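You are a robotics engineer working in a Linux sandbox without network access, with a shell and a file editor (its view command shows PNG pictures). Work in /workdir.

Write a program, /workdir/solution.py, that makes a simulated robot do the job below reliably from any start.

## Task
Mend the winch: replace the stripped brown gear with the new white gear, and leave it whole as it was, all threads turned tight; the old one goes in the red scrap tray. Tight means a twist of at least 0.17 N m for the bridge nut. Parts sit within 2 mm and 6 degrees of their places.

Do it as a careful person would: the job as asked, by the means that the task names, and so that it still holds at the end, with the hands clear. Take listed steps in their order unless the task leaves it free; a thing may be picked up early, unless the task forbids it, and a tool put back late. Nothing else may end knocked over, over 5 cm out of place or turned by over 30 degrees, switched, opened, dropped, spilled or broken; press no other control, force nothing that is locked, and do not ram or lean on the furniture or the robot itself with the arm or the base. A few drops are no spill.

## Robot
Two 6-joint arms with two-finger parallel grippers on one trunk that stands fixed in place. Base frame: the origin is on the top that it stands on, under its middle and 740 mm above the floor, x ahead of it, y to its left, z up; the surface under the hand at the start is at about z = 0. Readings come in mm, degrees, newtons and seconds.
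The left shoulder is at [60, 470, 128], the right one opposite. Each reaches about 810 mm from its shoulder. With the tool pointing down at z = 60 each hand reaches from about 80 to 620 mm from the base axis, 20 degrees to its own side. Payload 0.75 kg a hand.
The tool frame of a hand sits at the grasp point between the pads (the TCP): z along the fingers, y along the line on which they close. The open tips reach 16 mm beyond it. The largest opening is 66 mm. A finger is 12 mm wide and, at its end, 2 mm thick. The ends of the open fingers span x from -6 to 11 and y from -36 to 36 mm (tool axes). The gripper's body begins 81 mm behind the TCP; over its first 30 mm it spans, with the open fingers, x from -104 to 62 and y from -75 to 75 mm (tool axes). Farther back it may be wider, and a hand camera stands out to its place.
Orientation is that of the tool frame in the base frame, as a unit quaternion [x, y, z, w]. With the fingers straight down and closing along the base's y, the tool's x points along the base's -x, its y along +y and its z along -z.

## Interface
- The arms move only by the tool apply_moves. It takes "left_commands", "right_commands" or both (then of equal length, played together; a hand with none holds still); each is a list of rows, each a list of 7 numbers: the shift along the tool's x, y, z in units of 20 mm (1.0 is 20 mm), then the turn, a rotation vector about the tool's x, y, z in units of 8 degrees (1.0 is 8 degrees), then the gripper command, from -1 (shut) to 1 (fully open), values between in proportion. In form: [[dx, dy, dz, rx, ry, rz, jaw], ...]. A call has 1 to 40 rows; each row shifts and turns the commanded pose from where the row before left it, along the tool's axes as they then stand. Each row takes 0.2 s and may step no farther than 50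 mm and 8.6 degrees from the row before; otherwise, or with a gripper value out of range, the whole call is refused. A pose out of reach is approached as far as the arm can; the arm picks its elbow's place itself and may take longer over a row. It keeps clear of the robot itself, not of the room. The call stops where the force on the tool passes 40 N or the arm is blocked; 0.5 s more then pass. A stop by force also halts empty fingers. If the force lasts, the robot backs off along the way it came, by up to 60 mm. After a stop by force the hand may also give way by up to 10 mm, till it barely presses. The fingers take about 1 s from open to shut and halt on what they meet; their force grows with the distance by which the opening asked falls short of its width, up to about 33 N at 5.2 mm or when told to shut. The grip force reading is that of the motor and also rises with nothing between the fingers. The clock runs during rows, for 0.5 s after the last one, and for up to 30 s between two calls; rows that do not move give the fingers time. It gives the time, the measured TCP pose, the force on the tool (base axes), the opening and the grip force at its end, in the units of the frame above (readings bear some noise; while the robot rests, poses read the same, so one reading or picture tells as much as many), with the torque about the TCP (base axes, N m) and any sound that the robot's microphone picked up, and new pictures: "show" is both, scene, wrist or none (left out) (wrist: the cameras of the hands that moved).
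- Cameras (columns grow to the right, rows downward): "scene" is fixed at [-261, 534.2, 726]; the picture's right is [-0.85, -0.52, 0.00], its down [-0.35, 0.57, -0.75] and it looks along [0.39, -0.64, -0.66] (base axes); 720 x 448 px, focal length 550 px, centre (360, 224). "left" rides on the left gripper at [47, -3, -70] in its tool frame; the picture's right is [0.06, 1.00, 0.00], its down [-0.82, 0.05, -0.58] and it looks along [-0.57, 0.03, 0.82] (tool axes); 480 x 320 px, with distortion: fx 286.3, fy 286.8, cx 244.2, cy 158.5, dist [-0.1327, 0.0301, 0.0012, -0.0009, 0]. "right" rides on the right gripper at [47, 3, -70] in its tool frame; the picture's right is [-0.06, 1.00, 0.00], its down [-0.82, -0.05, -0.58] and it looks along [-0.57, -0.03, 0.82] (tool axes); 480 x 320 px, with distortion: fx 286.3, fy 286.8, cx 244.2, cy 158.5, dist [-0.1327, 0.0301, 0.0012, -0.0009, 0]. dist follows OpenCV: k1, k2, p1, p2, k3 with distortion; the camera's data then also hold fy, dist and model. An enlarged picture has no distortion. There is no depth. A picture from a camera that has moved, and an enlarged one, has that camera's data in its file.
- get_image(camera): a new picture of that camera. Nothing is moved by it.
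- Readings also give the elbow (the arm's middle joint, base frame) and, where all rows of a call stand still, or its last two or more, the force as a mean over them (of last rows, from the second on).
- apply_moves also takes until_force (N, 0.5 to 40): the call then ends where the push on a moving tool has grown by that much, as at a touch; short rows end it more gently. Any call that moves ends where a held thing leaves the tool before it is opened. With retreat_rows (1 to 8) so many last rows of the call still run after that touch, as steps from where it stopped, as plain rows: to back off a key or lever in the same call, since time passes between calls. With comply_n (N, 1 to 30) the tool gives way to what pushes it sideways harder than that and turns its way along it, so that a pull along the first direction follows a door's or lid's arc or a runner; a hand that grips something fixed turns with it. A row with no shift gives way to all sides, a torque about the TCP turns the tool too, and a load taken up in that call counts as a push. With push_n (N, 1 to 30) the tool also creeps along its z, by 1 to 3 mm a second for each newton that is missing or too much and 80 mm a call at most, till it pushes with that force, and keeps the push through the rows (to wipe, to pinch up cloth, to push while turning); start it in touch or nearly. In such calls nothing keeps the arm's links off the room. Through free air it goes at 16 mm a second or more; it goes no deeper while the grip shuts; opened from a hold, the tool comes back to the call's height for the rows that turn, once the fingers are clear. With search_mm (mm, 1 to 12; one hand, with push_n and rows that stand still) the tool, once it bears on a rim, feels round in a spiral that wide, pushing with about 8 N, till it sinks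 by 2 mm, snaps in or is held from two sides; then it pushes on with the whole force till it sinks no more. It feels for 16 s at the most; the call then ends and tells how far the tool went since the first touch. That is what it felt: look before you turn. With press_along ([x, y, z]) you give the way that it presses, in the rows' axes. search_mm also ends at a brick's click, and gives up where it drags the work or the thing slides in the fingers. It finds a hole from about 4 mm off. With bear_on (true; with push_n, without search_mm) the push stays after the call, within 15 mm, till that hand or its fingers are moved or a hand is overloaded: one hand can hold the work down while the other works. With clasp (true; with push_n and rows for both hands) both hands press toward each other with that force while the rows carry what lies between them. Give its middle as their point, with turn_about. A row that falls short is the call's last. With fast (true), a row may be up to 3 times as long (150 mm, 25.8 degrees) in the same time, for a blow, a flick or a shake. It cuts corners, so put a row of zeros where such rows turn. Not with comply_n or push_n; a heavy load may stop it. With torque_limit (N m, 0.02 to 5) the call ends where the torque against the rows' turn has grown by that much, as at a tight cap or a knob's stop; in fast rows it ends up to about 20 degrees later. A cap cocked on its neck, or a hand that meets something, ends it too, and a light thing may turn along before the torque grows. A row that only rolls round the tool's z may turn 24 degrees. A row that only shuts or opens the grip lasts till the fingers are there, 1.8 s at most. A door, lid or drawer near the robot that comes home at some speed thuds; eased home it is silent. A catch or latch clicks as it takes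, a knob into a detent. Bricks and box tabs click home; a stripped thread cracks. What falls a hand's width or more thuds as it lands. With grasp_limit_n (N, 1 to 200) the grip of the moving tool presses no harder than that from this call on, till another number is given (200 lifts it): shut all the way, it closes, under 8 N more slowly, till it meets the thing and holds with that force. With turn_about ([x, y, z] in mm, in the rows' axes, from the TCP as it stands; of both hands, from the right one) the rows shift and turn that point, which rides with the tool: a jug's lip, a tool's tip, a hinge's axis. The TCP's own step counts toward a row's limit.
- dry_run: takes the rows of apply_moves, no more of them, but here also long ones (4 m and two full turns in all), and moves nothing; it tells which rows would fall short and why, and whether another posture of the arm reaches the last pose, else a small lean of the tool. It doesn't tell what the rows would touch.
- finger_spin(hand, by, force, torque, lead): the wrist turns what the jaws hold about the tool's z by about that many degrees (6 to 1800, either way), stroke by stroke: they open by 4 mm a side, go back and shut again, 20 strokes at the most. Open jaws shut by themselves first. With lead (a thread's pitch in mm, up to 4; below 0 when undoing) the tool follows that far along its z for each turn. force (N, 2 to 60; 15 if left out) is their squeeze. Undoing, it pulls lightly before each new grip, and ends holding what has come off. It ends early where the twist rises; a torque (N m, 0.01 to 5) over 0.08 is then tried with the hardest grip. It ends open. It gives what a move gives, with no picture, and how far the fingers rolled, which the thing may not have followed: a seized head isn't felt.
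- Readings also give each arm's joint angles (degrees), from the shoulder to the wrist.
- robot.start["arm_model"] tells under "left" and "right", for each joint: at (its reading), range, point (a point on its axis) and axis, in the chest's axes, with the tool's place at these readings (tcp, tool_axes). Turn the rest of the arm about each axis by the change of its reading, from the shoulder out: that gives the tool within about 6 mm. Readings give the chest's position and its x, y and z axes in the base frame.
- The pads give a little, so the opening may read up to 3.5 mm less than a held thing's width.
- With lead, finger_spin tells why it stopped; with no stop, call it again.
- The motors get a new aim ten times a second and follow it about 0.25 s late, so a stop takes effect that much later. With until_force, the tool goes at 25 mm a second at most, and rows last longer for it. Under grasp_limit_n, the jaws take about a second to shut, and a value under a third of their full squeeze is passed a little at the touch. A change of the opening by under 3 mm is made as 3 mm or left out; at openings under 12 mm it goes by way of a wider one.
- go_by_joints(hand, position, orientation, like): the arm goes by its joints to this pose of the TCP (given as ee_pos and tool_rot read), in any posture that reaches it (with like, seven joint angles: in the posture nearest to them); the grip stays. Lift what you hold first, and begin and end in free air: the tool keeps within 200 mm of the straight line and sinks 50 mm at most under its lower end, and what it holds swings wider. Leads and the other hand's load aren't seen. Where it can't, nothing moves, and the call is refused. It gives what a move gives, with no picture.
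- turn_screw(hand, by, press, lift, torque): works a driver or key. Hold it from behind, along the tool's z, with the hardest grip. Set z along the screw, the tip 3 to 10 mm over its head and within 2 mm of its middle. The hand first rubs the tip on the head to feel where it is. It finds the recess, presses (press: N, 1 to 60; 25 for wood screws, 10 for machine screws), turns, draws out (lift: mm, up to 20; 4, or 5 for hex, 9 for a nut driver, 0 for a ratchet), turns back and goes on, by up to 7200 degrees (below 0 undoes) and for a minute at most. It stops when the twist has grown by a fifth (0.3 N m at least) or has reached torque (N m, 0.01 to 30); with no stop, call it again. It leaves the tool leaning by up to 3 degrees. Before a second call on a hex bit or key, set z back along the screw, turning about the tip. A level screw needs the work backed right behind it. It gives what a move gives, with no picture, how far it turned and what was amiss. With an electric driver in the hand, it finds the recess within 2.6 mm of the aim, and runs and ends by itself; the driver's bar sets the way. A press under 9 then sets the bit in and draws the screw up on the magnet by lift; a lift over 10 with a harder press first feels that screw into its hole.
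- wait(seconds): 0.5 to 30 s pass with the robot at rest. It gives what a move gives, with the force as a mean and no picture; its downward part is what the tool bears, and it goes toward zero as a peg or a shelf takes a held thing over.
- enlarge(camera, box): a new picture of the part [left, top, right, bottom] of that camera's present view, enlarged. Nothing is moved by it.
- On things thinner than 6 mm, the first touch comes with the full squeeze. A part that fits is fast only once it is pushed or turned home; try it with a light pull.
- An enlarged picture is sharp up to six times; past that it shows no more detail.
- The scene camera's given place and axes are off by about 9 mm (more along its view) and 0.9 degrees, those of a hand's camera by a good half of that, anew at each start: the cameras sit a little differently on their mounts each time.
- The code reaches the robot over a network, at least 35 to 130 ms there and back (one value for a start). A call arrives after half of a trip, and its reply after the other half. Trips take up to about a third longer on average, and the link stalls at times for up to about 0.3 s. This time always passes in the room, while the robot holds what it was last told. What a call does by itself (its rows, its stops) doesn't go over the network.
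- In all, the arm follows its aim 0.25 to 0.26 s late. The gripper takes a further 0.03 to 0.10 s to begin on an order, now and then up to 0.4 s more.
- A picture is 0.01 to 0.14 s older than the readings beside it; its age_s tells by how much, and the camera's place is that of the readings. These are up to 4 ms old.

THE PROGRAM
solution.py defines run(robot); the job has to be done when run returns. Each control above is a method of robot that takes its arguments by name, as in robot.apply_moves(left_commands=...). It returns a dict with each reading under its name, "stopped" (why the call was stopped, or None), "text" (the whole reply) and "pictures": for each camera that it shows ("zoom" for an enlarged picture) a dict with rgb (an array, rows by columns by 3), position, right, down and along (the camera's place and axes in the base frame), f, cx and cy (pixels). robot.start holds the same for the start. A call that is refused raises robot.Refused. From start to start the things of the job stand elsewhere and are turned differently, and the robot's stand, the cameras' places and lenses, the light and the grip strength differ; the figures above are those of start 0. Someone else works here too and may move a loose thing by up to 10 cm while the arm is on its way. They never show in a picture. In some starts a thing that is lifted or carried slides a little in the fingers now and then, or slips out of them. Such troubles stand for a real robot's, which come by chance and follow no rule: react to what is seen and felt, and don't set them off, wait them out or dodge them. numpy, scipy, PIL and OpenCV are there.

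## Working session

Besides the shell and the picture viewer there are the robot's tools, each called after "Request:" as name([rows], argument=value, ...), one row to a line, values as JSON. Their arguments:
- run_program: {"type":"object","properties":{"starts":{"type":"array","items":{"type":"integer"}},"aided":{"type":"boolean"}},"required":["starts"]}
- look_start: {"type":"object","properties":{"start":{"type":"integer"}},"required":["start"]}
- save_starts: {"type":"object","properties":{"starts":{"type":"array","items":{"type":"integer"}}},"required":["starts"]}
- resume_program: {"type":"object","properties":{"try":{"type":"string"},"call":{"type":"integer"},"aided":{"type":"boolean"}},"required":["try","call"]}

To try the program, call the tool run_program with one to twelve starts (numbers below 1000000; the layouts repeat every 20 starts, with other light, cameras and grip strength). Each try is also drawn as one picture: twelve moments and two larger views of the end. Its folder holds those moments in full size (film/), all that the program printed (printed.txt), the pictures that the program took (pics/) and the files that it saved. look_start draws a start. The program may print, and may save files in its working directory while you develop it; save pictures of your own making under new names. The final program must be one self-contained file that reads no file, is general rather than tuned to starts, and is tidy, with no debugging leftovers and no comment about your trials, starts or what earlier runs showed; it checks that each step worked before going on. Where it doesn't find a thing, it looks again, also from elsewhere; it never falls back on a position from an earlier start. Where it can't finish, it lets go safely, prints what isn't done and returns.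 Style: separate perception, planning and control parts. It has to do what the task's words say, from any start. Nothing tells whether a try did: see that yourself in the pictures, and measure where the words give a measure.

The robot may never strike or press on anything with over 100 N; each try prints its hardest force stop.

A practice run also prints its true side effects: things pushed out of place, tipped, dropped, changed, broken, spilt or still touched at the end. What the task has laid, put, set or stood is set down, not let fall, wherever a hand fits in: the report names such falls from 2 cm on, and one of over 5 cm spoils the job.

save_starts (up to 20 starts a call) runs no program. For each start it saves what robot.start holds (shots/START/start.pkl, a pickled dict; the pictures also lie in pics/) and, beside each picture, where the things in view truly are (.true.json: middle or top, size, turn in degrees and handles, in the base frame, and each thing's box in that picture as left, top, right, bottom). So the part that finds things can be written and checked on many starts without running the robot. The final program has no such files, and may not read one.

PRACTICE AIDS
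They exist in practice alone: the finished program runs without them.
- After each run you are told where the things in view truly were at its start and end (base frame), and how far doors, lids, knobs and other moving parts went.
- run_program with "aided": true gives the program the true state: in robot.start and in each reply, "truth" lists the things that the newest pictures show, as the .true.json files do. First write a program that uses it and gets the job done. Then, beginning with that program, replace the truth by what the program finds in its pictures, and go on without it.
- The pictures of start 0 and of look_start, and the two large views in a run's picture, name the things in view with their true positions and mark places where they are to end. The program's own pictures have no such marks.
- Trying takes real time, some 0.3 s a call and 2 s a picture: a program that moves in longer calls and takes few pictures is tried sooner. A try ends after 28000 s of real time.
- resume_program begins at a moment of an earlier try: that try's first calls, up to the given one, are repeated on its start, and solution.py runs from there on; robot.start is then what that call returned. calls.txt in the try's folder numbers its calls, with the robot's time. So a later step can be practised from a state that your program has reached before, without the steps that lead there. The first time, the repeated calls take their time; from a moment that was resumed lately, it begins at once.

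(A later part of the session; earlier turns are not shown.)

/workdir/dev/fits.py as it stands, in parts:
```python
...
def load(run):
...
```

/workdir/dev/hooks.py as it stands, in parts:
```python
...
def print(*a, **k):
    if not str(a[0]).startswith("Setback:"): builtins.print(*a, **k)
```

```bash
cd /workdir; cat src/20_* src/25_*; cat dev/plan1.py dev/rt1.py dev/sb.sh
```

```text
# ============================================================================
# Shapes: simple solids that give their edges and can be hit by rays
# ============================================================================

SKIN = 0.2


def slab(origin, rays, low, high):
    """Ray parameters at which rays enter and leave the range low..high of one axis."""
    rays = np.where(np.abs(rays) < 1e-9, 1e-9, rays)
    a, b = (low - origin) / rays, (high - origin) / rays
    return np.minimum(a, b), np.maximum(a, b)


def line_samples(start, end, step):
    start, end = np.asarray(start, float), np.asarray(end, float)
    count = max(2, int(np.linalg.norm(end - start) / step))
    share = (np.arange(count)[:, None] + 0.5) / count
    return start + share * (end - start), np.tile(unit(end - start), (count, 1))


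def ring(count):
    angle = np.arange(count) * 2 * np.pi / count
    return np.c_[np.cos(angle), np.sin(angle), np.zeros(count)]


class Cylinder:
    """An upright cylinder. Its edges are any of t(op rim), b(ottom rim) and s(ides)."""

    def __init__(self, x, y, radius, low, high, colour, edges="tbs", step=2.0):
        self.centre, self.radius, self.low, self.high = np.array([x, y], float), radius, low, high
        self.colour, self.kinds, self.step = colour, edges, step
        self.corners = np.concatenate([[x, y, z] + radius * ring(16) for z in (low, high)])

    def hit(self, origin, rays):
        x, y = origin[..., 0] - self.centre[0], origin[..., 1] - self.centre[1]
        a = np.maximum(rays[..., 0] ** 2 + rays[..., 1] ** 2, 1e-12)
        b = rays[..., 0] * x + rays[..., 1] * y
        square = b * b - a * (x * x + y * y - (self.radius - SKIN) ** 2)
        root = np.sqrt(np.maximum(square, 0))
        enter, leave = slab(origin[..., 2], rays[..., 2], self.low, self.high - SKIN)
        enter, leave = np.maximum(enter, (-b - root) / a), np.minimum(leave, (root - b) / a)
        return np.where((square > 0) & (enter < leave) & (enter > 0), enter, np.inf)

    def edges(self, eye):
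        radial = ring(max(14, int(2 * np.pi * round(self.radius) / self.step)))
        for kind, z in (("t", self.high), ("b", self.low)):
            if kind in self.kinds:
                yield np.r_[self.centre, z] + self.radius * radial, np.cross(EZ, radial)
        offset = eye[:2] - self.centre
        if "s" in self.kinds:
            spread = np.arccos(min(1.0, self.radius / max(np.linalg.norm(offset), 1e-6)))
            for side in np.arctan2(offset[1], offset[0]) + np.array([-spread, spread]):
                foot = self.centre + self.radius * np.array([np.cos(side), np.sin(side)])
                yield line_samples([*foot, self.low], [*foot, self.high], self.step)


class Block:
    """A box whose top edges are rounded by fillet and whose corners are left out over corner."""

    def __init__(self, low, high, colour, fillet=0.0, corner=2.0, edges="tb", step=3.0):
        self.low, self.high = np.array(low, float), np.array(high, float)
        self.colour, self.fillet, self.corner, self.kinds, self.step = colour, fillet, corner, edges, step
        self.corners = np.where(np.indices((2, 2, 2)).reshape(3, -1).T, self.high, self.low)

    def hit(self, origin, rays):
        skin = SKIN + 0.3 * self.fillet
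        enter, leave = slab(origin, rays, self.low + [skin, skin, 0], self.high - skin)
        enter, leave = enter.max(-1), leave.min(-1)
        return np.where((enter < leave) & (enter > 0), enter, np.inf)

    def edges(self, eye):
        for axis in (0, 1):
            for sign, place in ((-1, self.low[axis]), (1, self.high[axis])):
                outward = sign * np.eye(3)[axis]
                start, end = self.low + self.corner, self.high - self.corner
                start[axis] = end[axis] = place
                facing = sign * (eye[axis] - place) > 0
                if facing and "b" in self.kinds:
                    start[2] = end[2] = self.low[2]
                    yield line_samples(start, end, self.step)
                if "t" in self.kinds and not (facing and self.fillet):
                    start[2] = end[2] = self.high[2]
                    points, along = line_samples(start, end, self.step)
                    points -= self.fillet * (outward + EZ)
                    normal = unit(np.cross(along, eye - points))
                    yield points + self.fillet * normal * np.sign(normal @ (outward + EZ))[:, None], along


class Hull:
    """A convex solid, with edges between the listed pairs of its corners."""

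    def __init__(self, corners, pairs, colour, step=1.0):
        self.corners, self.pairs, self.colour, self.step = np.array(corners, float), pairs, colour, step
        self.faces = ConvexHull(self.corners).equations

    def hit(self, origin, rays):
        closing = rays @ self.faces[:, :3].T
        closing = np.where(np.abs(closing) < 1e-9, 1e-9, closing)
        distance = -(self.faces[:, :3] @ origin + self.faces[:, 3] + SKIN) / closing
        enter = np.where(closing < 0, distance, -np.inf).max(1)
        leave = np.where(closing > 0, distance, np.inf).min(1)
        return np.where((enter < leave) & (enter > 0), enter, np.inf)

    def edges(self, eye):
        for a, b in self.pairs:
            yield line_samples(self.corners[a], self.corners[b], self.step)


class Placed:
    """A solid that is set into another frame."""

    def __init__(self, solid, frame):
        self.solid, self.frame, self.back, self.colour = solid, frame, inverse(frame), solid.colour

    def hit(self, origin, rays):
        return self.solid.hit(carry(self.back, origin), rays @ self.frame[:3, :3])

    def edges(self, eye):
        for points, along in self.solid.edges(carry(self.back, eye)):
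            yield carry(self.frame, points), along @ self.frame[:3, :3].T



# ============================================================================
# What the things look like. The winch's frame lies on the table under the
# middle pin, with y toward the first gear and x toward the motor's side.
# ============================================================================

TABLE, BLUE, METAL, BLACK = (180, 168, 138), (70, 88, 112), (200, 200, 198), (48, 48, 47)
YELLOW, RED, GREEN, BROWN = (225, 180, 50), (170, 62, 55), (62, 125, 72), (130, 105, 72)
WHITE, BRASS, HOLE = (210, 206, 196), (165, 122, 40), (120, 120, 118)

TIP = np.array([2.5, 0.0, 16.0])
FINGER = np.array([(-5, 0, 0), (5, 0, 0), (5, 1.6, 0), (-5, 1.6, 0),
                   (-18.3, 3.7, -36), (18.3, 3.7, -36), (11.8, 18.1, -36), (-11.8, 18.1, -36)])
BODY = np.array([(x, y, -75) for x in np.linspace(-124, 74, 19) for y in np.linspace(-87, 87, 17)
                 if min(abs(x), abs(y)) < 45] + [(62, 0, -62)]
                + [(x, y, z) for x in (-45, 0, 45) for y in (-45, 0, 45) for z in (-150, -230)])


def both_fingers(points, opening):
    """Points of one finger, set on each side of the tool."""
    return [(points + [0, opening / 2, 0]) * [1, side, 1] + TIP for side in (-1, 1)]


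def fingers(opening):
    """The ends of both fingers, in the tool's frame."""
    return [Hull(corners, [(0, 1), (0, 4), (2, 6)], BLACK) for corners in both_fingers(FINGER, opening)]


def finger_bulk(opening):
    """Corners of two convex lumps a finger that hold all of it that the hand's camera sees."""
    blade = np.array([(-5, 0, 0), (5, 0, 0), (5, 1.6, 0), (-27.2, 6.2, -60), (16.3, 6.2, -60), (16.3, 29, -60)])
    root = np.array([(13, 3.7, -38), (13, 60, -38), (24, 5, -50), (24, 60, -50),
                     (24, 5, -66), (24, 60, -66), (-20, 6, -60), (-20, 60, -60)])
    return both_fingers(blade, opening) + both_fingers(root, opening)


def hand_points(opening):
    """Points on the fingers, and round the gripper's body and the wrist."""
    finger = np.concatenate([FINGER[:4] + share * (FINGER[4:] - FINGER[:4]) for share in np.linspace(0, 1.5, 7)])
    return np.concatenate([*both_fingers(finger, opening), BODY])


def mast_depth(points):
    """How deep points lie in the robot's mast, which leans backward from a broad foot."""
    x, y, z = points.T
    return np.max(np.interp(z, [60, 100, 150], [52, 33, 21]) - np.hypot(x + 0.24 * z, y))


BASE, BASE_MIDDLE, TRAY = (200, 100), pose((12.75, 0, 0)), (140, 110)
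STUD_Y, STUD_TOP, THREAD_TOP, PITCH = 86.0, 87.0, 86.0, 1.0
PIN_TOP, STUB_TOP, KEY_TOP = 78.5, 64.5, 93.0
COLLAR = (6.7, 3.2)


def frame_solids():
    """The fixed parts of the winch."""
    solids = [Block([-37, -100, 0], [62.5, 100, 30], BLUE, fillet=2.5, corner=4, edges="t"),
              Block([-7.3, -118.2, 0], [32.7, 118.2, 2], METAL, corner=1, edges="t"),
              Cylinder(40.4, 40, 14.5, 31, 38.5, BRASS, ""), Cylinder(40.4, 40, 9.6, 31, 39.2, BRASS, "t")]
    for y in (-STUD_Y, STUD_Y):
        solids += [Cylinder(0, y, 7, 30, 72, METAL), Cylinder(0, y, 2.95, 72, STUD_TOP - 1, HOLE, "s"),
                   Cylinder(0, y, 2.1, 80, STUD_TOP, METAL, "t")]
    for y, collar, top in ((40, 31, PIN_TOP), (0, 41, PIN_TOP), (-40, 51, STUB_TOP)):
        solids += [Cylinder(0, y, 6.9, 30, collar, BRASS), Cylinder(0, y, 2.95, collar, top - 2, HOLE, "s"),
                   Cylinder(0, y, 1.9, collar, top, METAL, "t")]
    return solids


def tray_solids():
    corner = np.array([TRAY[1] / 2, TRAY[0] / 2])
    sides = [sign * (corner - 4) * axis for axis in np.eye(2) for sign in (-1, 1)]
    return [Block([*-corner, 0], [*corner, 4], RED),
            *(Block([*(side - corner + abs(side)), 0], [*(side + corner - abs(side)), 28], RED) for side in sides)]


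def gear_solids(colour, height):
    return [Cylinder(0, 0, 27.5, 0, 7.5, colour, ""), Cylinder(0, 0, 24.5, 0, 8, colour),
            Cylinder(0, 0, 14.5, 8, 19.5, colour, ""), Cylinder(0, 0, 7, 20, height, colour, "ts", 1.0)]


def output_gear_solids():
    return [Cylinder(0, 0, 27.5, 0, 7.5, RED, ""), Cylinder(0, 0, 24.5, 0, 8, RED),
            Cylinder(0, 0, 11, 8, 19.8, RED, "tb", 1.5), Cylinder(0, 0, 8.1, 20, 29.8, RED, "t", 1.5),
            Cylinder(0, 0, 6.8, 30, 42, RED, "")]


def bridge_solids():
    return [Block([-15, -100, 0], [15, 100, 8], METAL, corner=8), Cylinder(0, -40, 8.25, 7, 8.01, HOLE, "t"),
            *(Cylinder(0, y, 3.2, 7, 8.01, HOLE, "t") for y in (-STUD_Y, 0, 40, STUD_Y))]


def drum_solids():
    return [Cylinder(0, 0, 19, 19, 22, YELLOW), Cylinder(0, 0, 15, 3, 19, YELLOW, "s"),
            Cylinder(0, 0, 19, 0, 3, YELLOW), Cylinder(0, 0, 6.4, -0.01, 1, BRASS, "b", 1.0)]


def nut_solids():
    radius, height = COLLAR
    return [Cylinder(0, 0, 12.1, height, 14.8, BLACK, step=1.5), Cylinder(0, 0, radius, 0, height, BLACK, "b", 1.0)]


class Part:
    """A part of the winch and where it is believed to be. Its frame lies in the middle of its foot.

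    tone: the class of its colour; size: its length (0 if it is round), breadth and height;
    seat: its foot in the winch's frame; clear: the height of its foot when just off its pins;
    width: what the fingers take hold of; tips: how high above its foot the fingertips go;
    rests: the tilts at which it can lie still; twins: the turns after which it looks much the same.
    """

    def __init__(self, name, solids, tone, size, seat, clear, width, tips):
        self.name, self.solids, self.tone = name, solids, tone
        self.length, self.breadth, self.height = size
        self.seat, self.clear, self.width, self.tips = pose(seat), clear, width, tips
        self.threaded, self.toothed = name.endswith("nut"), name.endswith("gear")
        self.middle = solids[0].corners.mean(0) if self.threaded or self.toothed else EZ * self.height / 2
        self.corners = np.concatenate([solid.corners for solid in solids])
        heights = np.array([carry(self.resting(np.eye(4), tilt), self.middle)[2] for tilt in range(-1, 182)])
        self.rests = [0] if self.length else np.flatnonzero(heights[1:-1] < np.minimum(heights[:-2], heights[2:]))
        flip = pose(self.middle, turn(180 * (EZ if self.length else EX))) @ pose(-self.middle)
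        self.twins = [np.eye(4)] if self.toothed else [np.eye(4), flip]
        self.swing = {"bridge": 0.8, "drum": 18.0}.get(name, 6.0)
        self.frame, self.fitted, self.gripped, self.in_hand, self.missed = None, False, None, None, []
        self.aims = itertools.cycle((0.3, 1.0, -0.4))

    @property
    def standing(self):
        return tilt_of(self.frame) < 8

    @property
    def square(self):
        """Whether its axis lies along the fingers that hold it."""
        return tilt_of(self.in_hand) > 174

    def footing(self, frame):
        """The upright frame under its middle that is level with its lowest point."""
        return upright(above(carry(frame, self.middle), carry(frame, self.corners)[:, 2].min()), yaw_of(frame))

    def resting(self, place, tilt):
        """Its frame when it lies on a place with that tilt."""
        frame = pose(rotation=turn(tilt * EX))
        return place @ inverse(self.footing(frame)) @ frame


def make_parts():
    parts = [Part("drum", drum_solids(), "yellow", (0, 38, 22), (0, -40, 81), KEY_TOP, 38, 8),
             Part("far nut", nut_solids(), "black", (0, 25, 15), (0, -STUD_Y, 80), STUD_TOP, 25, 5.5),
             Part("near nut", nut_solids(), "black", (0, 25, 15), (0, STUD_Y, 80), STUD_TOP, 25, 5.5),
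             Part("bridge", bridge_solids(), "grey", (200, 30, 8), (0, 0, 72), KEY_TOP, 30, 1.5),
             Part("red gear", output_gear_solids(), "red", (0, 58, 42), (0, -40, 51), STUB_TOP, 22, 11),
             Part("green gear", gear_solids(GREEN, 30), "green", (0, 58, 30), (0, 0, 41), PIN_TOP, 14, 23),
             Part("brown gear", gear_solids(BROWN, 40), "brown", (0, 58, 40), (0, 40, 31), PIN_TOP, 14, 24),
             Part("white gear", gear_solids(WHITE, 40), "white", (0, 58, 40), (0, 40, 31), PIN_TOP, 14, 24)]
    return {part.name: part for part in parts}
"""plan all parkings of a run offline"""
import sys;sys.path.insert(0,'/workdir/dev')
from off import *
import time
exec(open('/workdir/src/90_job.py').read())
S0=pickle.load(open(sorted(glob.glob('/workdir/shots/*/start.pkl'))[0],'rb'))
def job_of(cp):
    class R: start=dict(S0)
    R.start.update(cp['start'])
    job=Job(R);job.world.__dict__.update(cp['world'])
    for n,p in cp['parts'].items():
        for k in ('frame','fitted','gripped','in_hand'):setattr(job.world.parts[n],k,p[k])
    for a,(plain,error,held) in zip(job.arms,cp['arms']):
        a.__dict__.update(plain);a.error.__dict__.update(error[0]);a.lag.__dict__.update(error[1])
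    return job
def survey_views(run,job):
    V=[]
    for d in pickle.load(open(f'/workdir/runs/{run}/views.pkl','rb')):
        v=View.__new__(View);v.arm=[a for a in job.arms if a.side==d['side']][0];v.picture=picture(Picture,d);v.reading,v.jacobian,v.held,v.classes=d['reading'],d['jacobian'],[],None;V.append(v)
    return V
def plan(run):
    job=job_of(checkpoint(run,'survey'));w=job.world;w.map_table(survey_views(run,job));out=[];t0=time.time();hard=0
    def pick(p,goal):
        arms=arms_for(job.arms,p.frame,goal) or arms_for(job.arms,p.frame);arm=arms[0];pl=Planner(w,arm,p)
        if p.threaded and p.fitted:
            lo,hi=pl.stroke();g=Grasp(p,lo);out.append(f'stroke{hi-lo:.0f}')
        else:g=pl.grasp(goal)
        c=pl.awkwardness(g.tool(),g.width)
        if c>6:out.append(f'!grasp {p.name} {c:.0f}')
        p.in_hand=inverse(g.tool())@p.frame;p.fitted=False;return arm
    def park(p,arm,arms,near):
        pl=Planner(w,arm,p);r=pl.resting_place(arms,near);y,c=pl.best_yaw(r);p.frame=r
        sp=max(np.linalg.norm(r[:2,3]-a.kinematics.shoulder[:2]) for a in arms)
        if c>6 or len(arms)>1 or sp>470:out.append(f'{"H " if len(arms)>1 else ""}{p.name[:6]}{r[:2,3].round().astype(int).tolist()} s{sp:.0f} c{c:.0f}')
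    def fetch(p,goal):
        arm=pick(p,goal)
        if not arms_for([arm],goal):park(p,arm,job.arms,goal);arm=pick(p,goal);assert arms_for([arm],goal)
        return arm
    for n in ("drum", "far nut", "near nut", "bridge", "red gear", "green gear"):
        p=w.parts[n];arm=fetch(p,w.seat(p));park(p,arm,[arm],w.seat(p))
    snap={n:p.frame for n,p in w.parts.items()}
    im=np.dstack([w.bare*120,np.clip(w.relief(None)*4,0,255),np.clip(3.5*(25-w.tall_gap),0,255)]).astype(np.uint8)[::-1,::-1]
    p=w.parts['brown gear'];arm=fetch(p,w.tray);c=Planner(w,arm,p).best_yaw(shifted(w.tray,4*EZ))[1];p.frame=w.tray
    if c>6:out.append(f'!tray {c:.0f}')
    for n in ("white gear", "green gear", "red gear", "bridge","near nut","far nut","drum"):
        p=w.parts[n];arm=fetch(p,w.seat(p));c=Planner(w,arm,p).best_yaw(w.seat(p),True)[1];p.frame,p.fitted=w.seat(p),True
        if c>6:out.append(f'!seat {n} {c:.0f}')
    return f"{run[-3:]} {w.winch[:2,3].round().astype(int)} {time.time()-t0:.0f}s "+'; '.join(o for o in out if o!='stroke240'),im
if __name__=='__main__':
    from multiprocessing import Pool
    runs=[r.split('/')[-1] for r in sorted(glob.glob('/workdir/runs/026*'))+sorted(glob.glob('/workdir/runs/028*'))][:20]
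    R=Pool(2).map(plan,runs)
    for r in R:print(r[0])
    ims=[np.ascontiguousarray(r[1][:-30,40:-40]) for r in R]
    cv2.imwrite('/workdir/pics/m.png',cv2.resize(np.vstack([np.hstack(ims[i:i+4]) for i in range(0,20,4)]),None,fx=.8,fy=.8,interpolation=cv2.INTER_AREA))
import sys;sys.path.insert(0,'/workdir/dev')
from plan1 import *
# random routes between vantages: worst mast depth and strain on the way
job=job_of(checkpoint('033_start145','survey'));w=job.world;arm=job.arms[1];p=w.parts['far nut'];p.fitted=False;pl=Planner(w,arm,p)
rng=np.random.default_rng(0);T=[]
while len(T)<60:
    f=upright((rng.uniform(-110,300),rng.uniform(-500,100),0))
    if cell_values(w.off_robot,f[:3,3]) and arms_for([arm],f):T+=[t for t in pl.vantages(f) if pl.awkwardness(t)<60]
T.append(lookout(arm));bad=0
for k in range(150):
    a,b=(T[i] for i in rng.integers(len(T),size=2));arm.reading,arm.joints,_=arm.posture(a);arm.jacobian=arm.kinematics.forward(arm.joints)[1]
    R=spaced(arm.tool,route(arm,b));d=max(mast_depth(carry(t,hand_points(66))) for t in R);s=max(arm.posture(t)[2] for t in R)
    if d>8 or s>2:bad+=1;print(a[:3,3].round(),angles_of(a).round(),b[:3,3].round(),angles_of(b).round(),round(d),round(s))
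print(bad)
#!/bin/bash
# sb.sh RUN PATTERN [lines] [nth]: the log before a setback
f=$(ls -d runs/$1*)/log.txt; n=$(grep -n "SETBACK.*$2" $f | sed -n ${4:-1}p | cut -d: -f1)
head -$n $f | grep -vE "^   places|TRUTH (leaf|red scrap)" | tail -${3:-25} | sed -E 's/ sd \[.*//; s/ +/ /g; s/stopped in row/STOP/; s/\(right hand\)|\(left hand\)//; s/the push on the tool.*//' | cut -c1-170
```

```bash
cd /workdir; grep -v "apply_moves$" runs/038_start167/calls.txt | head; ls runs/038_start167/pics | head -3; ls runs/038_start167/pics | wc -l; for r in 160 162 165; do echo "=== $r"; grep -n "SETBACK" runs/037_start$r/log.txt | head -20; done
```

```text
243 529.4 s get_image
247 533.2 s get_image
251 539.2 s get_image
268 570.7 s get_image
272 575.6 s get_image
287 605.3 s get_image
304 637.0 s get_image
327 683.6 s get_image
408 857.9 s get_image
479 1016.4 s get_image
000_left.json
000_left.png
000_right.json
310
=== 160
165:SETBACK slipped out
537:SETBACK slipped out
638:SETBACK the near nut is not seen where it should be
747:SETBACK the near nut is not seen where it should be
919:SETBACK slipped out
1035:SETBACK slipped out
1113:SETBACK the bridge slipped out of the fingers
1272:SETBACK slipped out
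1364:SETBACK the right arm does not get there
1373:SETBACK the right arm does not get there
1382:SETBACK the right arm does not get there
1391:SETBACK the right arm does not get there
1400:SETBACK the right arm does not get there
1409:SETBACK the right arm does not get there
1418:SETBACK the right arm does not get there
1420:SETBACK the step with the red gear does not work
1429:SETBACK the right arm does not get there
1438:SETBACK the right arm does not get there
1447:SETBACK the right arm does not get there
=== 162
160:SETBACK slipped out
535:SETBACK slipped out
755:SETBACK the left arm does not get there
757:SETBACK the left arm does not get there
762:SETBACK the left arm does not get there
765:SETBACK the left arm does not get there
770:SETBACK the left arm does not get there
773:SETBACK the left arm does not get there
778:SETBACK the left arm does not get there
781:SETBACK the left arm does not get there
786:SETBACK the left arm does not get there
789:SETBACK the left arm does not get there
794:SETBACK the left arm does not get there
797:SETBACK the left arm does not get there
802:SETBACK the left arm does not get there
805:SETBACK the left arm does not get there
807:SETBACK the step with the near nut does not work
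810:SETBACK the left arm does not get there
813:SETBACK the left arm does not get there
816:SETBACK the left arm does not get there
=== 165
163:SETBACK slipped out
294:SETBACK the drum is not seen where it should be
543:SETBACK the fingers do not close on the far nut
647:SETBACK the far nut is not seen where it should be
900:SETBACK slipped out
1037:SETBACK the left arm does not get there
1055:SETBACK the right arm does not get there
1321:SETBACK the left arm does not get there
1326:SETBACK the left arm does not get there
1645:SETBACK the near nut is not found
1790:SETBACK the left arm does not get there
1811:SETBACK the left arm does not get there
1829:SETBACK the right arm does not get there
2044:SETBACK the left arm does not get there
2348:SETBACK the left arm does not get there
2409:SETBACK the near nut is not found
2497:SETBACK the left arm does not get there
2500:SETBACK the left arm does not get there
2503:SETBACK the left arm does not get there
2505:SETBACK the left arm does not get there
```

```bash
cd /workdir; sed -n 1335,1374p runs/037_start160/log.txt | grep -v "fit#\|TRUTH" | sed -E 's/ +/ /g' | cut -c1-330; echo; sed -n 735,766p runs/037_start162/log.txt | grep -v "fit#\|TRUTH\|merit" | sed -E 's/ +/ /g' | cut -c1-400
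```

```text
 [917] r tool [ 46.4 -159.8 152.1] tilt [33.9 -5. ] yaw -98.1 lag [ 0.4 0.8 -0.7 -0.3 -0.2 -0. ] F [2.1 7.5 2.4] M [-0.15 0.04 0.05] w 65.9 0.1 
 merit red gear 1.11 [ 63.3 -59.9 27. ] 127.2 6
 [919] r tool [ 36. -98.1 91.9] tilt [ 28. -19.5] yaw -88.5 lag [ 0.4 2.4 3.4 0.2 0.1 -0.4] F [0.5 1. 4.7] M [-0.16 -0.03 -0.02] w 65.9 0.0 
 merit red gear 1.15 [ 62.6 -60. 26.8] 126.7 6
 [921] r tool [ 44.7 -86.5 68.9] tilt [ 28.4 -19.7] yaw -87.9 lag [-2.8 2.1 3.9 0.5 -0.2 0.2] F [-2.3 1.5 3.5] M [0.01 0.11 0.08] w 65.9 0.1 
 merit red gear 1.17 [ 61.9 -59.8 27.6] 126.7 6
 [924] r tool [ 56.2 -71.3 37.4] tilt [ 28.1 -19.4] yaw -88.1 lag [-3.7 -6.6 1.6 -0.6 -0.1 0.2] F [ 0. 1.3 -3.8] M [0.1 0.04 0.03] w 65.9 0.1 stopped in row 12 (right hand): the force on the tool changed by as much as was asked (hand on the robot's body); the commanded pose now lies on the row's line, as far along as the tool go
 [926] r tool [ 55.8 -70.1 37.3] tilt [ 28.8 -19.2] yaw -87.1 lag [-3.4 4. 6.4 1.2 0.1 0.8] F [-1.2 2. 5.7] M [-0.12 -0.1 -0.04] w 65.9 0.0 
 [927] r tool [ 59.3 -69.7 33.6] tilt [ 27.8 -19.8] yaw -87.6 lag [-2.3 2.3 4.9 0.6 -0.2 1. ] F [-0.9 1.6 4.3] M [-0.11 -0.09 0. ] w 65.5 0.1 
 miss [-1.1 1.6 1.4]
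 [929] r tool [ 59.4 -69.7 33.4] tilt [ 27.8 -19.8] yaw -87.6 lag [-2.2 2.3 4.7 0.6 -0.2 1. ] F [-0.6 -0.9 3.2] M [ 0.02 -0.08 0.03] w 58.1 33.4 
== lift red gear
 [931] r tool [ 60.5 -70.4 44.3] tilt [ 27.6 -20.1] yaw -87.9 lag [ 1. -4.7 -7. -0.8 -0.4 -0. ] F [ 0.7 -1.5 -6.4] M [0.13 0.03 0.03] w 58.1 33.0 
 rest red gear 1 [ 20. -170.] 0 [67.6 3.8]
== set_down 
 [934] r tool [ 98.7 -97.9 148. ] tilt [ 4.1 -4.8] yaw -102.8 lag [ 67.8 78.5 67.6 26. 60.1 -156.2] F [-1.3 -9.3 -4.2] M [ 0.1 -0.09 0.01] w 58.1 33.3 right hand out of reach, approached as far as the arm can: row 11 (row 11: joint 6 at its end (1 is at the shoulder); short by 1.0 mm and 6.0 degrees)
 [937] r tool [ 63.7 -67.3 154. ] tilt [ 28.5 -19.6] yaw -88.5 lag [ 4.1 4. -2.1 -0.4 0.1 -0.5] F [-0.5 10.5 1. ] M [-0.15 0.01 0.04] w 58.1 32.8 
SETBACK the right arm does not get there
CHECKPOINT setback374 call 374 real 783s
== back_off
 rest red gear 1 [ 302. -515.] 0 [-40.5 3.9]
== set_down 
 [939] r tool [102.1 -90.5 158.3] tilt [ 7.1 -6.3] yaw -102.1 lag [-186.9 421.8 73.1 50. 12. -55.8] F [-3.1 -9. -3.4] M [ 0.08 -0.07 -0.08] w 58.1 33.4 right hand out of reach, approached as far as the arm can: row 7 (row 7: joint 6 at its end (1 is at the shoulder); short by 2.0 mm and 3.0 degrees)
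 [942] r tool [ 64.2 -63.7 160.5] tilt [ 29.2 -19.2] yaw -88.4 lag [ 3.3 3.6 -1.9 -0.6 0.1 -0.2] F [-0.7 9.5 0.7] M [-0.18 0.02 0.01] w 58.1 32.2 
SETBACK the right arm does not get there
CHECKPOINT setback376 call 376 real 789s

 fallen near nut 3 0.49 [187.1 109. 41.1] [ 29. -96. -5.] 92.9
== inspect near nut 
 [518] l tool [125.4 -50.3 150.5] tilt [ 7.4 29.9] yaw -13.5 lag [ 91.9 -27.5 -7.4 0.1 -2.9 0.7] F [-1.8 5. 1.4] M [-0.1 -0.11 -0.04] w 65.5 0.0 left hand out of reach, approached as far as the arm can: row 28 (row 28: joint 5 at its end (1 is at the shoulder); short by 1.0 mm and 3.0 degrees)
 [522] l tool [198.2 -38.6 138.8] tilt [10.5 4. ] yaw -85.1 lag [ 10.7 -165.5 -6.7 12.1 -0.7 34.3] F [ 2.8 -10.6 6.1] M [-0.15 0.02 -0.14] w 65.5 0.0 stopped in row 22 (left hand): the force on the tool passed its limit at 40 N (the readings are from after the stop); the commanded pose is now the measured one stops so far: 1, the hardest at 40 N
SETBACK the left arm does not get there
CHECKPOINT setback226 call 226 real 434s
SETBACK the left arm does not get there
CHECKPOINT setback226 call 226 real 434s
== back_off
== locate near nut
== inspect near nut 
SETBACK the left arm does not get there
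CHECKPOINT setback226 call 226 real 435s
== overview 
SETBACK the left arm does not get there
CHECKPOINT setback226 call 226 real 435s
```

```bash
cd /workdir; for n in 1037 1055 1321 1790 2497; do sed -n $((n-5)),$((n))p runs/037_start165/log.txt | grep -v "fit#\|TRUTH\|merit" | sed -E 's/ +/ /g' | cut -c1-400; echo; done; python3 - <<'E'
import json,glob
fs=sorted(glob.glob('/workdir/runs/038_start167/pics/*.json'))
print(json.load(open(fs[50])))
E
```

```text
 fallen near nut 3 0.66 [-66.3 116.7 0.1] [ 1. -0. 100.] 0.3
 [680] l tool [ 98.6 -94.5 146.1] tilt [ 0.4 -0.2] yaw -106.9 lag [227.7 -90.3 1.4 -12. 34.2 96. ] F [-1.2 11.8 -2. ] M [-0.06 0.08 0.12] w 65.9 0.1 left hand out of reach, approached as far as the arm can: row 15 (row 15: the arm is stretched; short by 8.0 mm and 1.0 degrees)
 [681] l tool [ 97.8 -94. 149.8] tilt [ 0.2 -0.3] yaw -107.2 lag [ 183.8 -254.2 3. -3.7 0.4 -43.4] F [ 0.4 8.8 -0.1] M [-0.1 -0.05 0.21] w 65.9 0.0 left hand out of reach, approached as far as the arm can: row 2 (row 2: the arm is stretched; short by 4.0 mm and 0.0 degrees)
SETBACK the left arm does not get there

 places near nut 1 [-121. 34.] [ -85. -281.] [-34. 328.]
 [695] r tool [-137.4 -41.9 153.8] tilt [19.6 -3.5] yaw 79.4 lag [ -2.3 -1. -11.7 -1.3 -1.2 -0.5] F [-7.4 9.6 0.8] M [-0.04 -0.08 -0.1 ] w 65.9 0.1 right hand out of reach, approached as far as the arm can: row 17 (row 17: the arm would meet the robot's body; short by 3.0 mm and 0.0 degrees)
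 [699] r tool [ -99.4 -270.2 148.5] tilt [ 0.3 -0. ] yaw 129.0 lag [ 2. 0.9 3.2 1. 0.5 -0.4] F [-4.2 5.9 1.7] M [ 0. 0.05 -0.14] w 65.9 0.0 
SETBACK the right arm does not get there

 [837] l tool [113.8 -11.8 146.7] tilt [ 0.2 -0. ] yaw -24.9 lag [101. 19. -0.1 -12.2 -31.9 -7.5] F [-0.9 13.5 -4.2] M [-0.05 -0.02 -0.14] w 65.9 0.1 
 [838] l tool [110. -84.7 146.5] tilt [2.2 8.1] yaw -8.5 lag [ 98.5 -54.7 0.6 -4.8 -25.1 7.1] F [-2.2 9.3 -1.3] M [-0.05 -0.12 0.21] w 65.9 0.0 left hand out of reach, approached as far as the arm can: row 5 (row 5: the arm is stretched; short by 2.0 mm and 3.0 degrees)
 [847] l tool [-214.6 37.7 149.3] tilt [ -5.3 -15.7] yaw 160.2 lag [-39.7 11.2 -5.5 4.4 15.4 -2.5] F [ 7.2 8.9 -2.3] M [ 0.07 0.06 -0.12] w 65.9 0.0 
 [849] l tool [-175.6 29. 146. ] tilt [ -9.2 -32.1] yaw 162.0 lag [ 0.1 2.5 -10.3 0.2 -0.9 -0.3] F [-12.5 -14.8 1.5] M [0.08 0.02 0.09] w 65.9 0.1 
SETBACK the left arm does not get there

 [1102] l tool [118.5 -13.9 150. ] tilt [-0.1 0.1] yaw -16.3 lag [ 89.1 12.6 -15.9 -6.7 -32.2 -0.1] F [-0.5 15.1 -4.1] M [-0.11 -0.04 -0.16] w 65.9 0.0 
 [1105] l tool [ 31.4 -25.9 147.4] tilt [ 9.4 32.8] yaw -14.8 lag [ 3.2 -0.5 -15.2 2.2 0.7 -0.3] F [ 3.6 -18.9 0.1] M [-0.01 0.09 -0.15] w 65.9 0.1 
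 [1106] l tool [116.2 -55.6 146.7] tilt [ 9.2 32.8] yaw -14.5 lag [ 95.4 -101.9 -8.1 -0.3 -0.1 -46.3] F [-2.1 9.3 -0.2] M [-0.1 -0.07 -0.06] w 65.9 0.1 left hand out of reach, approached as far as the arm can: row 3 (row 3: the arm is stretched; short by 7.0 mm and 0.0 degrees)
 [1112] l tool [ 32.9 -23.2 139. ] tilt [10.2 32.9] yaw -14.9 lag [ 2.1 -0.4 -9.6 0.4 -0.2 -0.2] F [ 3.8 -18.5 0.9] M [ 0.06 -0.03 -0.14] w 65.9 0.0 
SETBACK the left arm does not get there

 [1492] l tool [115.9 7.5 149.1] tilt [ 0.3 -0.2] yaw -21.7 lag [ 79.9 32. -15.7 -8.1 -32.6 -6.1] F [-0.3 12.1 -3.5] M [-0.1 -0.02 -0.14] w 65.9 0.0 
 [1495] l tool [ 28.9 -23.9 146.6] tilt [ 9.6 32.3] yaw -15.3 lag [ -5.6 -0.5 -14.9 1.9 -0.1 -1.5] F [ 4.1 -18.5 2. ] M [ 0.04 -0.07 -0.17] w 65.9 0.0 
 [1496] l tool [120.3 -53.6 145.1] tilt [ 9.7 32.4] yaw -14.9 lag [ 94.7 -101.5 -9.5 -0.5 -0.8 -47.6] F [-4.4 9.4 -0.1] M [-0.09 -0.14 -0.02] w 65.9 0.0 left hand out of reach, approached as far as the arm can: row 4 (row 4: the arm is stretched; short by 3.0 mm and 0.0 degrees)
 [1501] l tool [121.7 -52.7 148.9] tilt [ 9.1 32.5] yaw -14.7 lag [ 94.5 -30.8 0.6 -0.6 -0.2 0.1] F [-1.3 2.9 0.2] M [ 0.06 -0.04 -0.03] w 65.9 0.3 left hand out of reach, approached as far as the arm can: row 19 (row 19: joint 3, 5 at its end (1 is at the shoulder); short by 33.0 mm and 0.0 degrees)
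SETBACK the left arm does not get there

{'position': [171.9, -181.2, 131.3], 'right': [-0.9153, 0.4023, -0.0187], 'down': [0.3173, 0.7489, 0.5817], 'along': [0.2481, 0.5264, -0.8133], 'f': 286.3, 'cx': 244.2, 'cy': 158.5, 'fy': 286.8, 'dist': [-0.1327, 0.0301, 0.0012, -0.0009, 0], 'model': 'radial', 'age_s': 0.034}
```

```bash
cd /workdir; for r in 160 164; do echo == $r; grep -nE "TRUTH bridge nut|DROP|SETBACK|^== (take_off|scrap|set_down|take_hold)" runs/037_start$r/log.txt | awk '!/does not get there/' | cut -c1-110 | awk 'BEGIN{p=""} {k=$0; sub(/^[0-9]+:/,"",k); if(k!=p)print; p=k}' | tail -62 | head -58; done
```

```text
== 160
535:DROP off near nut [108.2 135.5  16.4] [0.  0.4]
537:SETBACK slipped out
591:== take_off near nut
593:== take_hold 
613:      TRUTH bridge nut0 [5.0, 144.0, 8.0] 166.0 180
616:      TRUTH bridge nut0 [4.0, 144.0, 19.0] 167.0 180
622:== set_down 
623:      TRUTH bridge nut0 [101.0, 166.0, 69.0] 176.0 102
628:      TRUTH bridge nut0 [103.0, 162.0, 29.0] 179.0 103
630:      TRUTH bridge nut0 [102.0, 162.0, 14.0] 179.0 103
632:      TRUTH bridge nut0 [105.0, 165.0, 12.0] 143.0 90
638:SETBACK the near nut is not seen where it should be
699:== take_off near nut
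701:== take_hold 
717:      TRUTH bridge nut0 [106.0, 165.0, 12.0] 143.0 90
720:      TRUTH bridge nut0 [106.0, 165.0, 24.0] 144.0 90
726:== set_down 
727:      TRUTH bridge nut0 [104.0, 171.0, 62.0] 165.0 36
732:      TRUTH bridge nut0 [103.0, 168.0, 27.0] 165.0 35
734:      TRUTH bridge nut0 [104.0, 168.0, 11.0] 164.0 35
736:      TRUTH bridge nut0 [93.0, 187.0, 8.0] 158.0 0
747:SETBACK the near nut is not seen where it should be
802:== take_off near nut
804:== take_hold 
824:      TRUTH bridge nut0 [94.0, 187.0, 8.0] 158.0 0
827:      TRUTH bridge nut0 [93.0, 187.0, 19.0] 158.0 0
833:== set_down 
834:      TRUTH bridge nut0 [102.0, 171.0, 60.0] 159.0 1
839:      TRUTH bridge nut0 [102.0, 170.0, 21.0] 159.0 1
841:      TRUTH bridge nut0 [102.0, 170.0, 8.0] 159.0 0
850:== take_off bridge
853:== take_hold 
869:== set_down 
887:== take_hold 
914:DROP off bridge [153.2 -91.   63.9] [ 0.  -1.8]
919:SETBACK slipped out
957:== take_off bridge
959:== take_hold 
984:== set_down 
1003:== take_hold 
1030:DROP off bridge [ 199.4 -185.8   40.8] [ 0.  -0.1]
1032:      TRUTH bridge nut1 [492.0, -332.0, 13.0] -10.0 90
1034:      TRUTH bridge nut1 [236.0, -479.0, -732.0] 118.0 180
1035:SETBACK slipped out
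1084:== take_off bridge
1086:== take_hold 
1110:== set_down 
1113:SETBACK the bridge slipped out of the fingers
1158:== take_off bridge
1160:== take_hold 
1185:== set_down 
1203:== take_off red gear
1205:== take_hold 
1224:== set_down 
1241:== take_hold 
1268:DROP off red gear [ 109.2 -114.9   38.8] [0.  0.9]
1272:SETBACK slipped out
1331:== take_off red gear
== 164
1615:== take_hold 
1635:== set_down 
1652:== take_hold 
1678:DROP off red gear [ 237.4 -159.9   30.3] [0. 3.]
1680:SETBACK slipped out
1748:== take_off red gear
1750:== take_hold 
1775:== set_down 
1799:SETBACK the red gear is not seen where it should be
1881:== take_off red gear
1883:== take_hold 
1908:== set_down 
1926:== take_hold 
1957:DROP off red gear [ 210.3 -176.4   18. ] [0. 4.]
1960:SETBACK slipped out
2028:== take_off red gear
2030:== take_hold 
2057:== set_down 
2074:== take_off green gear
2076:== take_hold 
2092:== set_down 
2110:== take_hold 
2137:DROP off green gear [ 265.1 -181.9   18.6] [0.  2.9]
2141:SETBACK slipped out
2209:== take_off green gear
2211:== take_hold 
2236:== set_down 
2255:== take_hold 
2275:SETBACK the green gear slipped out of the fingers
2340:== take_hold 
2367:DROP off green gear [ 276.2 -148.1   27.9] [0.  0.7]
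2369:SETBACK slipped out
2453:== take_off green gear
2455:== take_hold 
2472:      TRUTH bridge nut0 [245.0, -317.0, 8.0] 144.0 0
2480:== set_down 
2499:== take_hold 
2522:== set_down 
2536:== scrap brown gear
2553:== take_hold 
2570:== set_down 
2584:== take_hold 
2606:== set_down 
2634:== take_hold 
2658:DROP off white gear [251.5 -66.4  17.9] [ 0.  -0.4]
2660:SETBACK slipped out
2724:== take_off white gear
2726:== take_hold 
2749:== set_down 
2768:== take_hold 
2853:== take_off white gear
2855:== take_hold 
2878:== set_down 
2893:== take_hold 
2917:DROP off white gear [276.6 -61.3  26.6] [ -6.  -26.4]
2919:SETBACK slipped out
2981:== take_off white gear
2983:== take_hold 
```

```bash
cd /workdir; grep -nE "TRUTH bridge nut.*-7[0-9][0-9]" runs/037_start164/log.txt | head -2; n=$(grep -nE "TRUTH bridge nut.*-7[0-9][0-9]" runs/037_start164/log.txt | head -1 | cut -d: -f1); head -$n runs/037_start164/log.txt | grep -E "TRUTH|DROP|SETBACK|^==" | tail -14 | cut -c1-120; echo; head -1034 runs/037_start160/log.txt | grep -E "TRUTH bridge nut1|TRUTH bearing|rest " | tail -12; echo; grep -hE "slipped out of" runs/03[16]*/log.txt | sort | uniq -c; grep -c "slipped out of" runs/03[16]*/log.txt | tr '\n' ' '
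```

```text
1355:      TRUTH bridge nut0 [-197.0, -317.0, -727.0] -111.0 145
1357:      TRUTH bridge nut0 [-211.0, -318.0, -732.0] 167.0 180
      TRUTH bearing bridge [76.0, -230.0, 5.0] -60.0 177
      TRUTH bearing bridge [76.0, -230.0, 4.0] -60.0 180
== take_hold 
      TRUTH bearing bridge [77.0, -230.0, 4.0] -60.0 180
== lift bridge
      TRUTH bearing bridge [77.0, -231.0, 14.0] -60.0 180
      TRUTH bearing bridge [245.0, -126.0, 133.0] 95.0 176
      TRUTH bearing bridge [250.0, -123.0, 133.0] 90.0 176
DROP off bridge [ 254.2 -120.3   59. ] [ 0.  -2.6]
      TRUTH green gear [285.0, -100.0, 56.0] -89.0 0
      TRUTH red gear [285.0, -140.0, 72.0] -90.0 0
      TRUTH bearing bridge [123.0, -153.0, 4.0] 109.0 180
      TRUTH winch drum [176.0, -275.0, 11.0] 35.0 0
      TRUTH bridge nut0 [-197.0, -317.0, -727.0] -111.0 145

      TRUTH bearing bridge [268.0, -87.0, 14.0] 72.0 180
   rest bridge 1 [ 281. -353.] 0 [-89.6   3.7]
      TRUTH bearing bridge [278.0, -346.0, 60.0] -88.0 176
      TRUTH bearing bridge [276.0, -346.0, 18.0] -90.0 178
      TRUTH bearing bridge [276.0, -346.0, 4.0] -90.0 179
      TRUTH bearing bridge [277.0, -346.0, 4.0] -90.0 180
      TRUTH bearing bridge [277.0, -346.0, 15.0] -90.0 180
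   rest bridge 1 [ 281. -353.] 0 [-89.6   2. ]
      TRUTH bearing bridge [199.0, -179.0, 132.0] 90.0 179
      TRUTH bearing bridge [229.0, -192.0, 4.0] 71.0 0
      TRUTH bridge nut1 [492.0, -332.0, 13.0] -10.0 90
      TRUTH bridge nut1 [236.0, -479.0, -732.0] 118.0 180

      1 SETBACK the bridge slipped out of the fingers
      3 SETBACK the red gear slipped out of the fingers
      1 SETBACK the white gear slipped out of the fingers
runs/031_start124/log.txt:0 runs/031_start125/log.txt:0 runs/031_start126/log.txt:1 runs/031_start127/log.txt:0 runs/031_start128/log.txt:0 runs/031_start129/log.txt:0 runs/031_start130/log.txt:0 runs/031_start131/log.txt:0 runs/031_start132/log.txt:0 runs/031_start133/log.txt:0 runs/031_start134/log.txt:0 runs/031_start135/log.txt:0 runs/036_start148/log.txt:0 runs/036_start149/log.txt:3 runs/036_start150/log.txt:0 runs/036_start151/log.txt:0 runs/036_start152/log.txt:0 runs/036_start153/log.txt:0 runs/036_start154/log.txt:1 runs/036_start155/log.txt:0 runs/036_start156/log.txt:0 runs/036_start157/log.txt:0 runs/036_start158/log.txt:0 runs/036_start159/log.txt:0 
```

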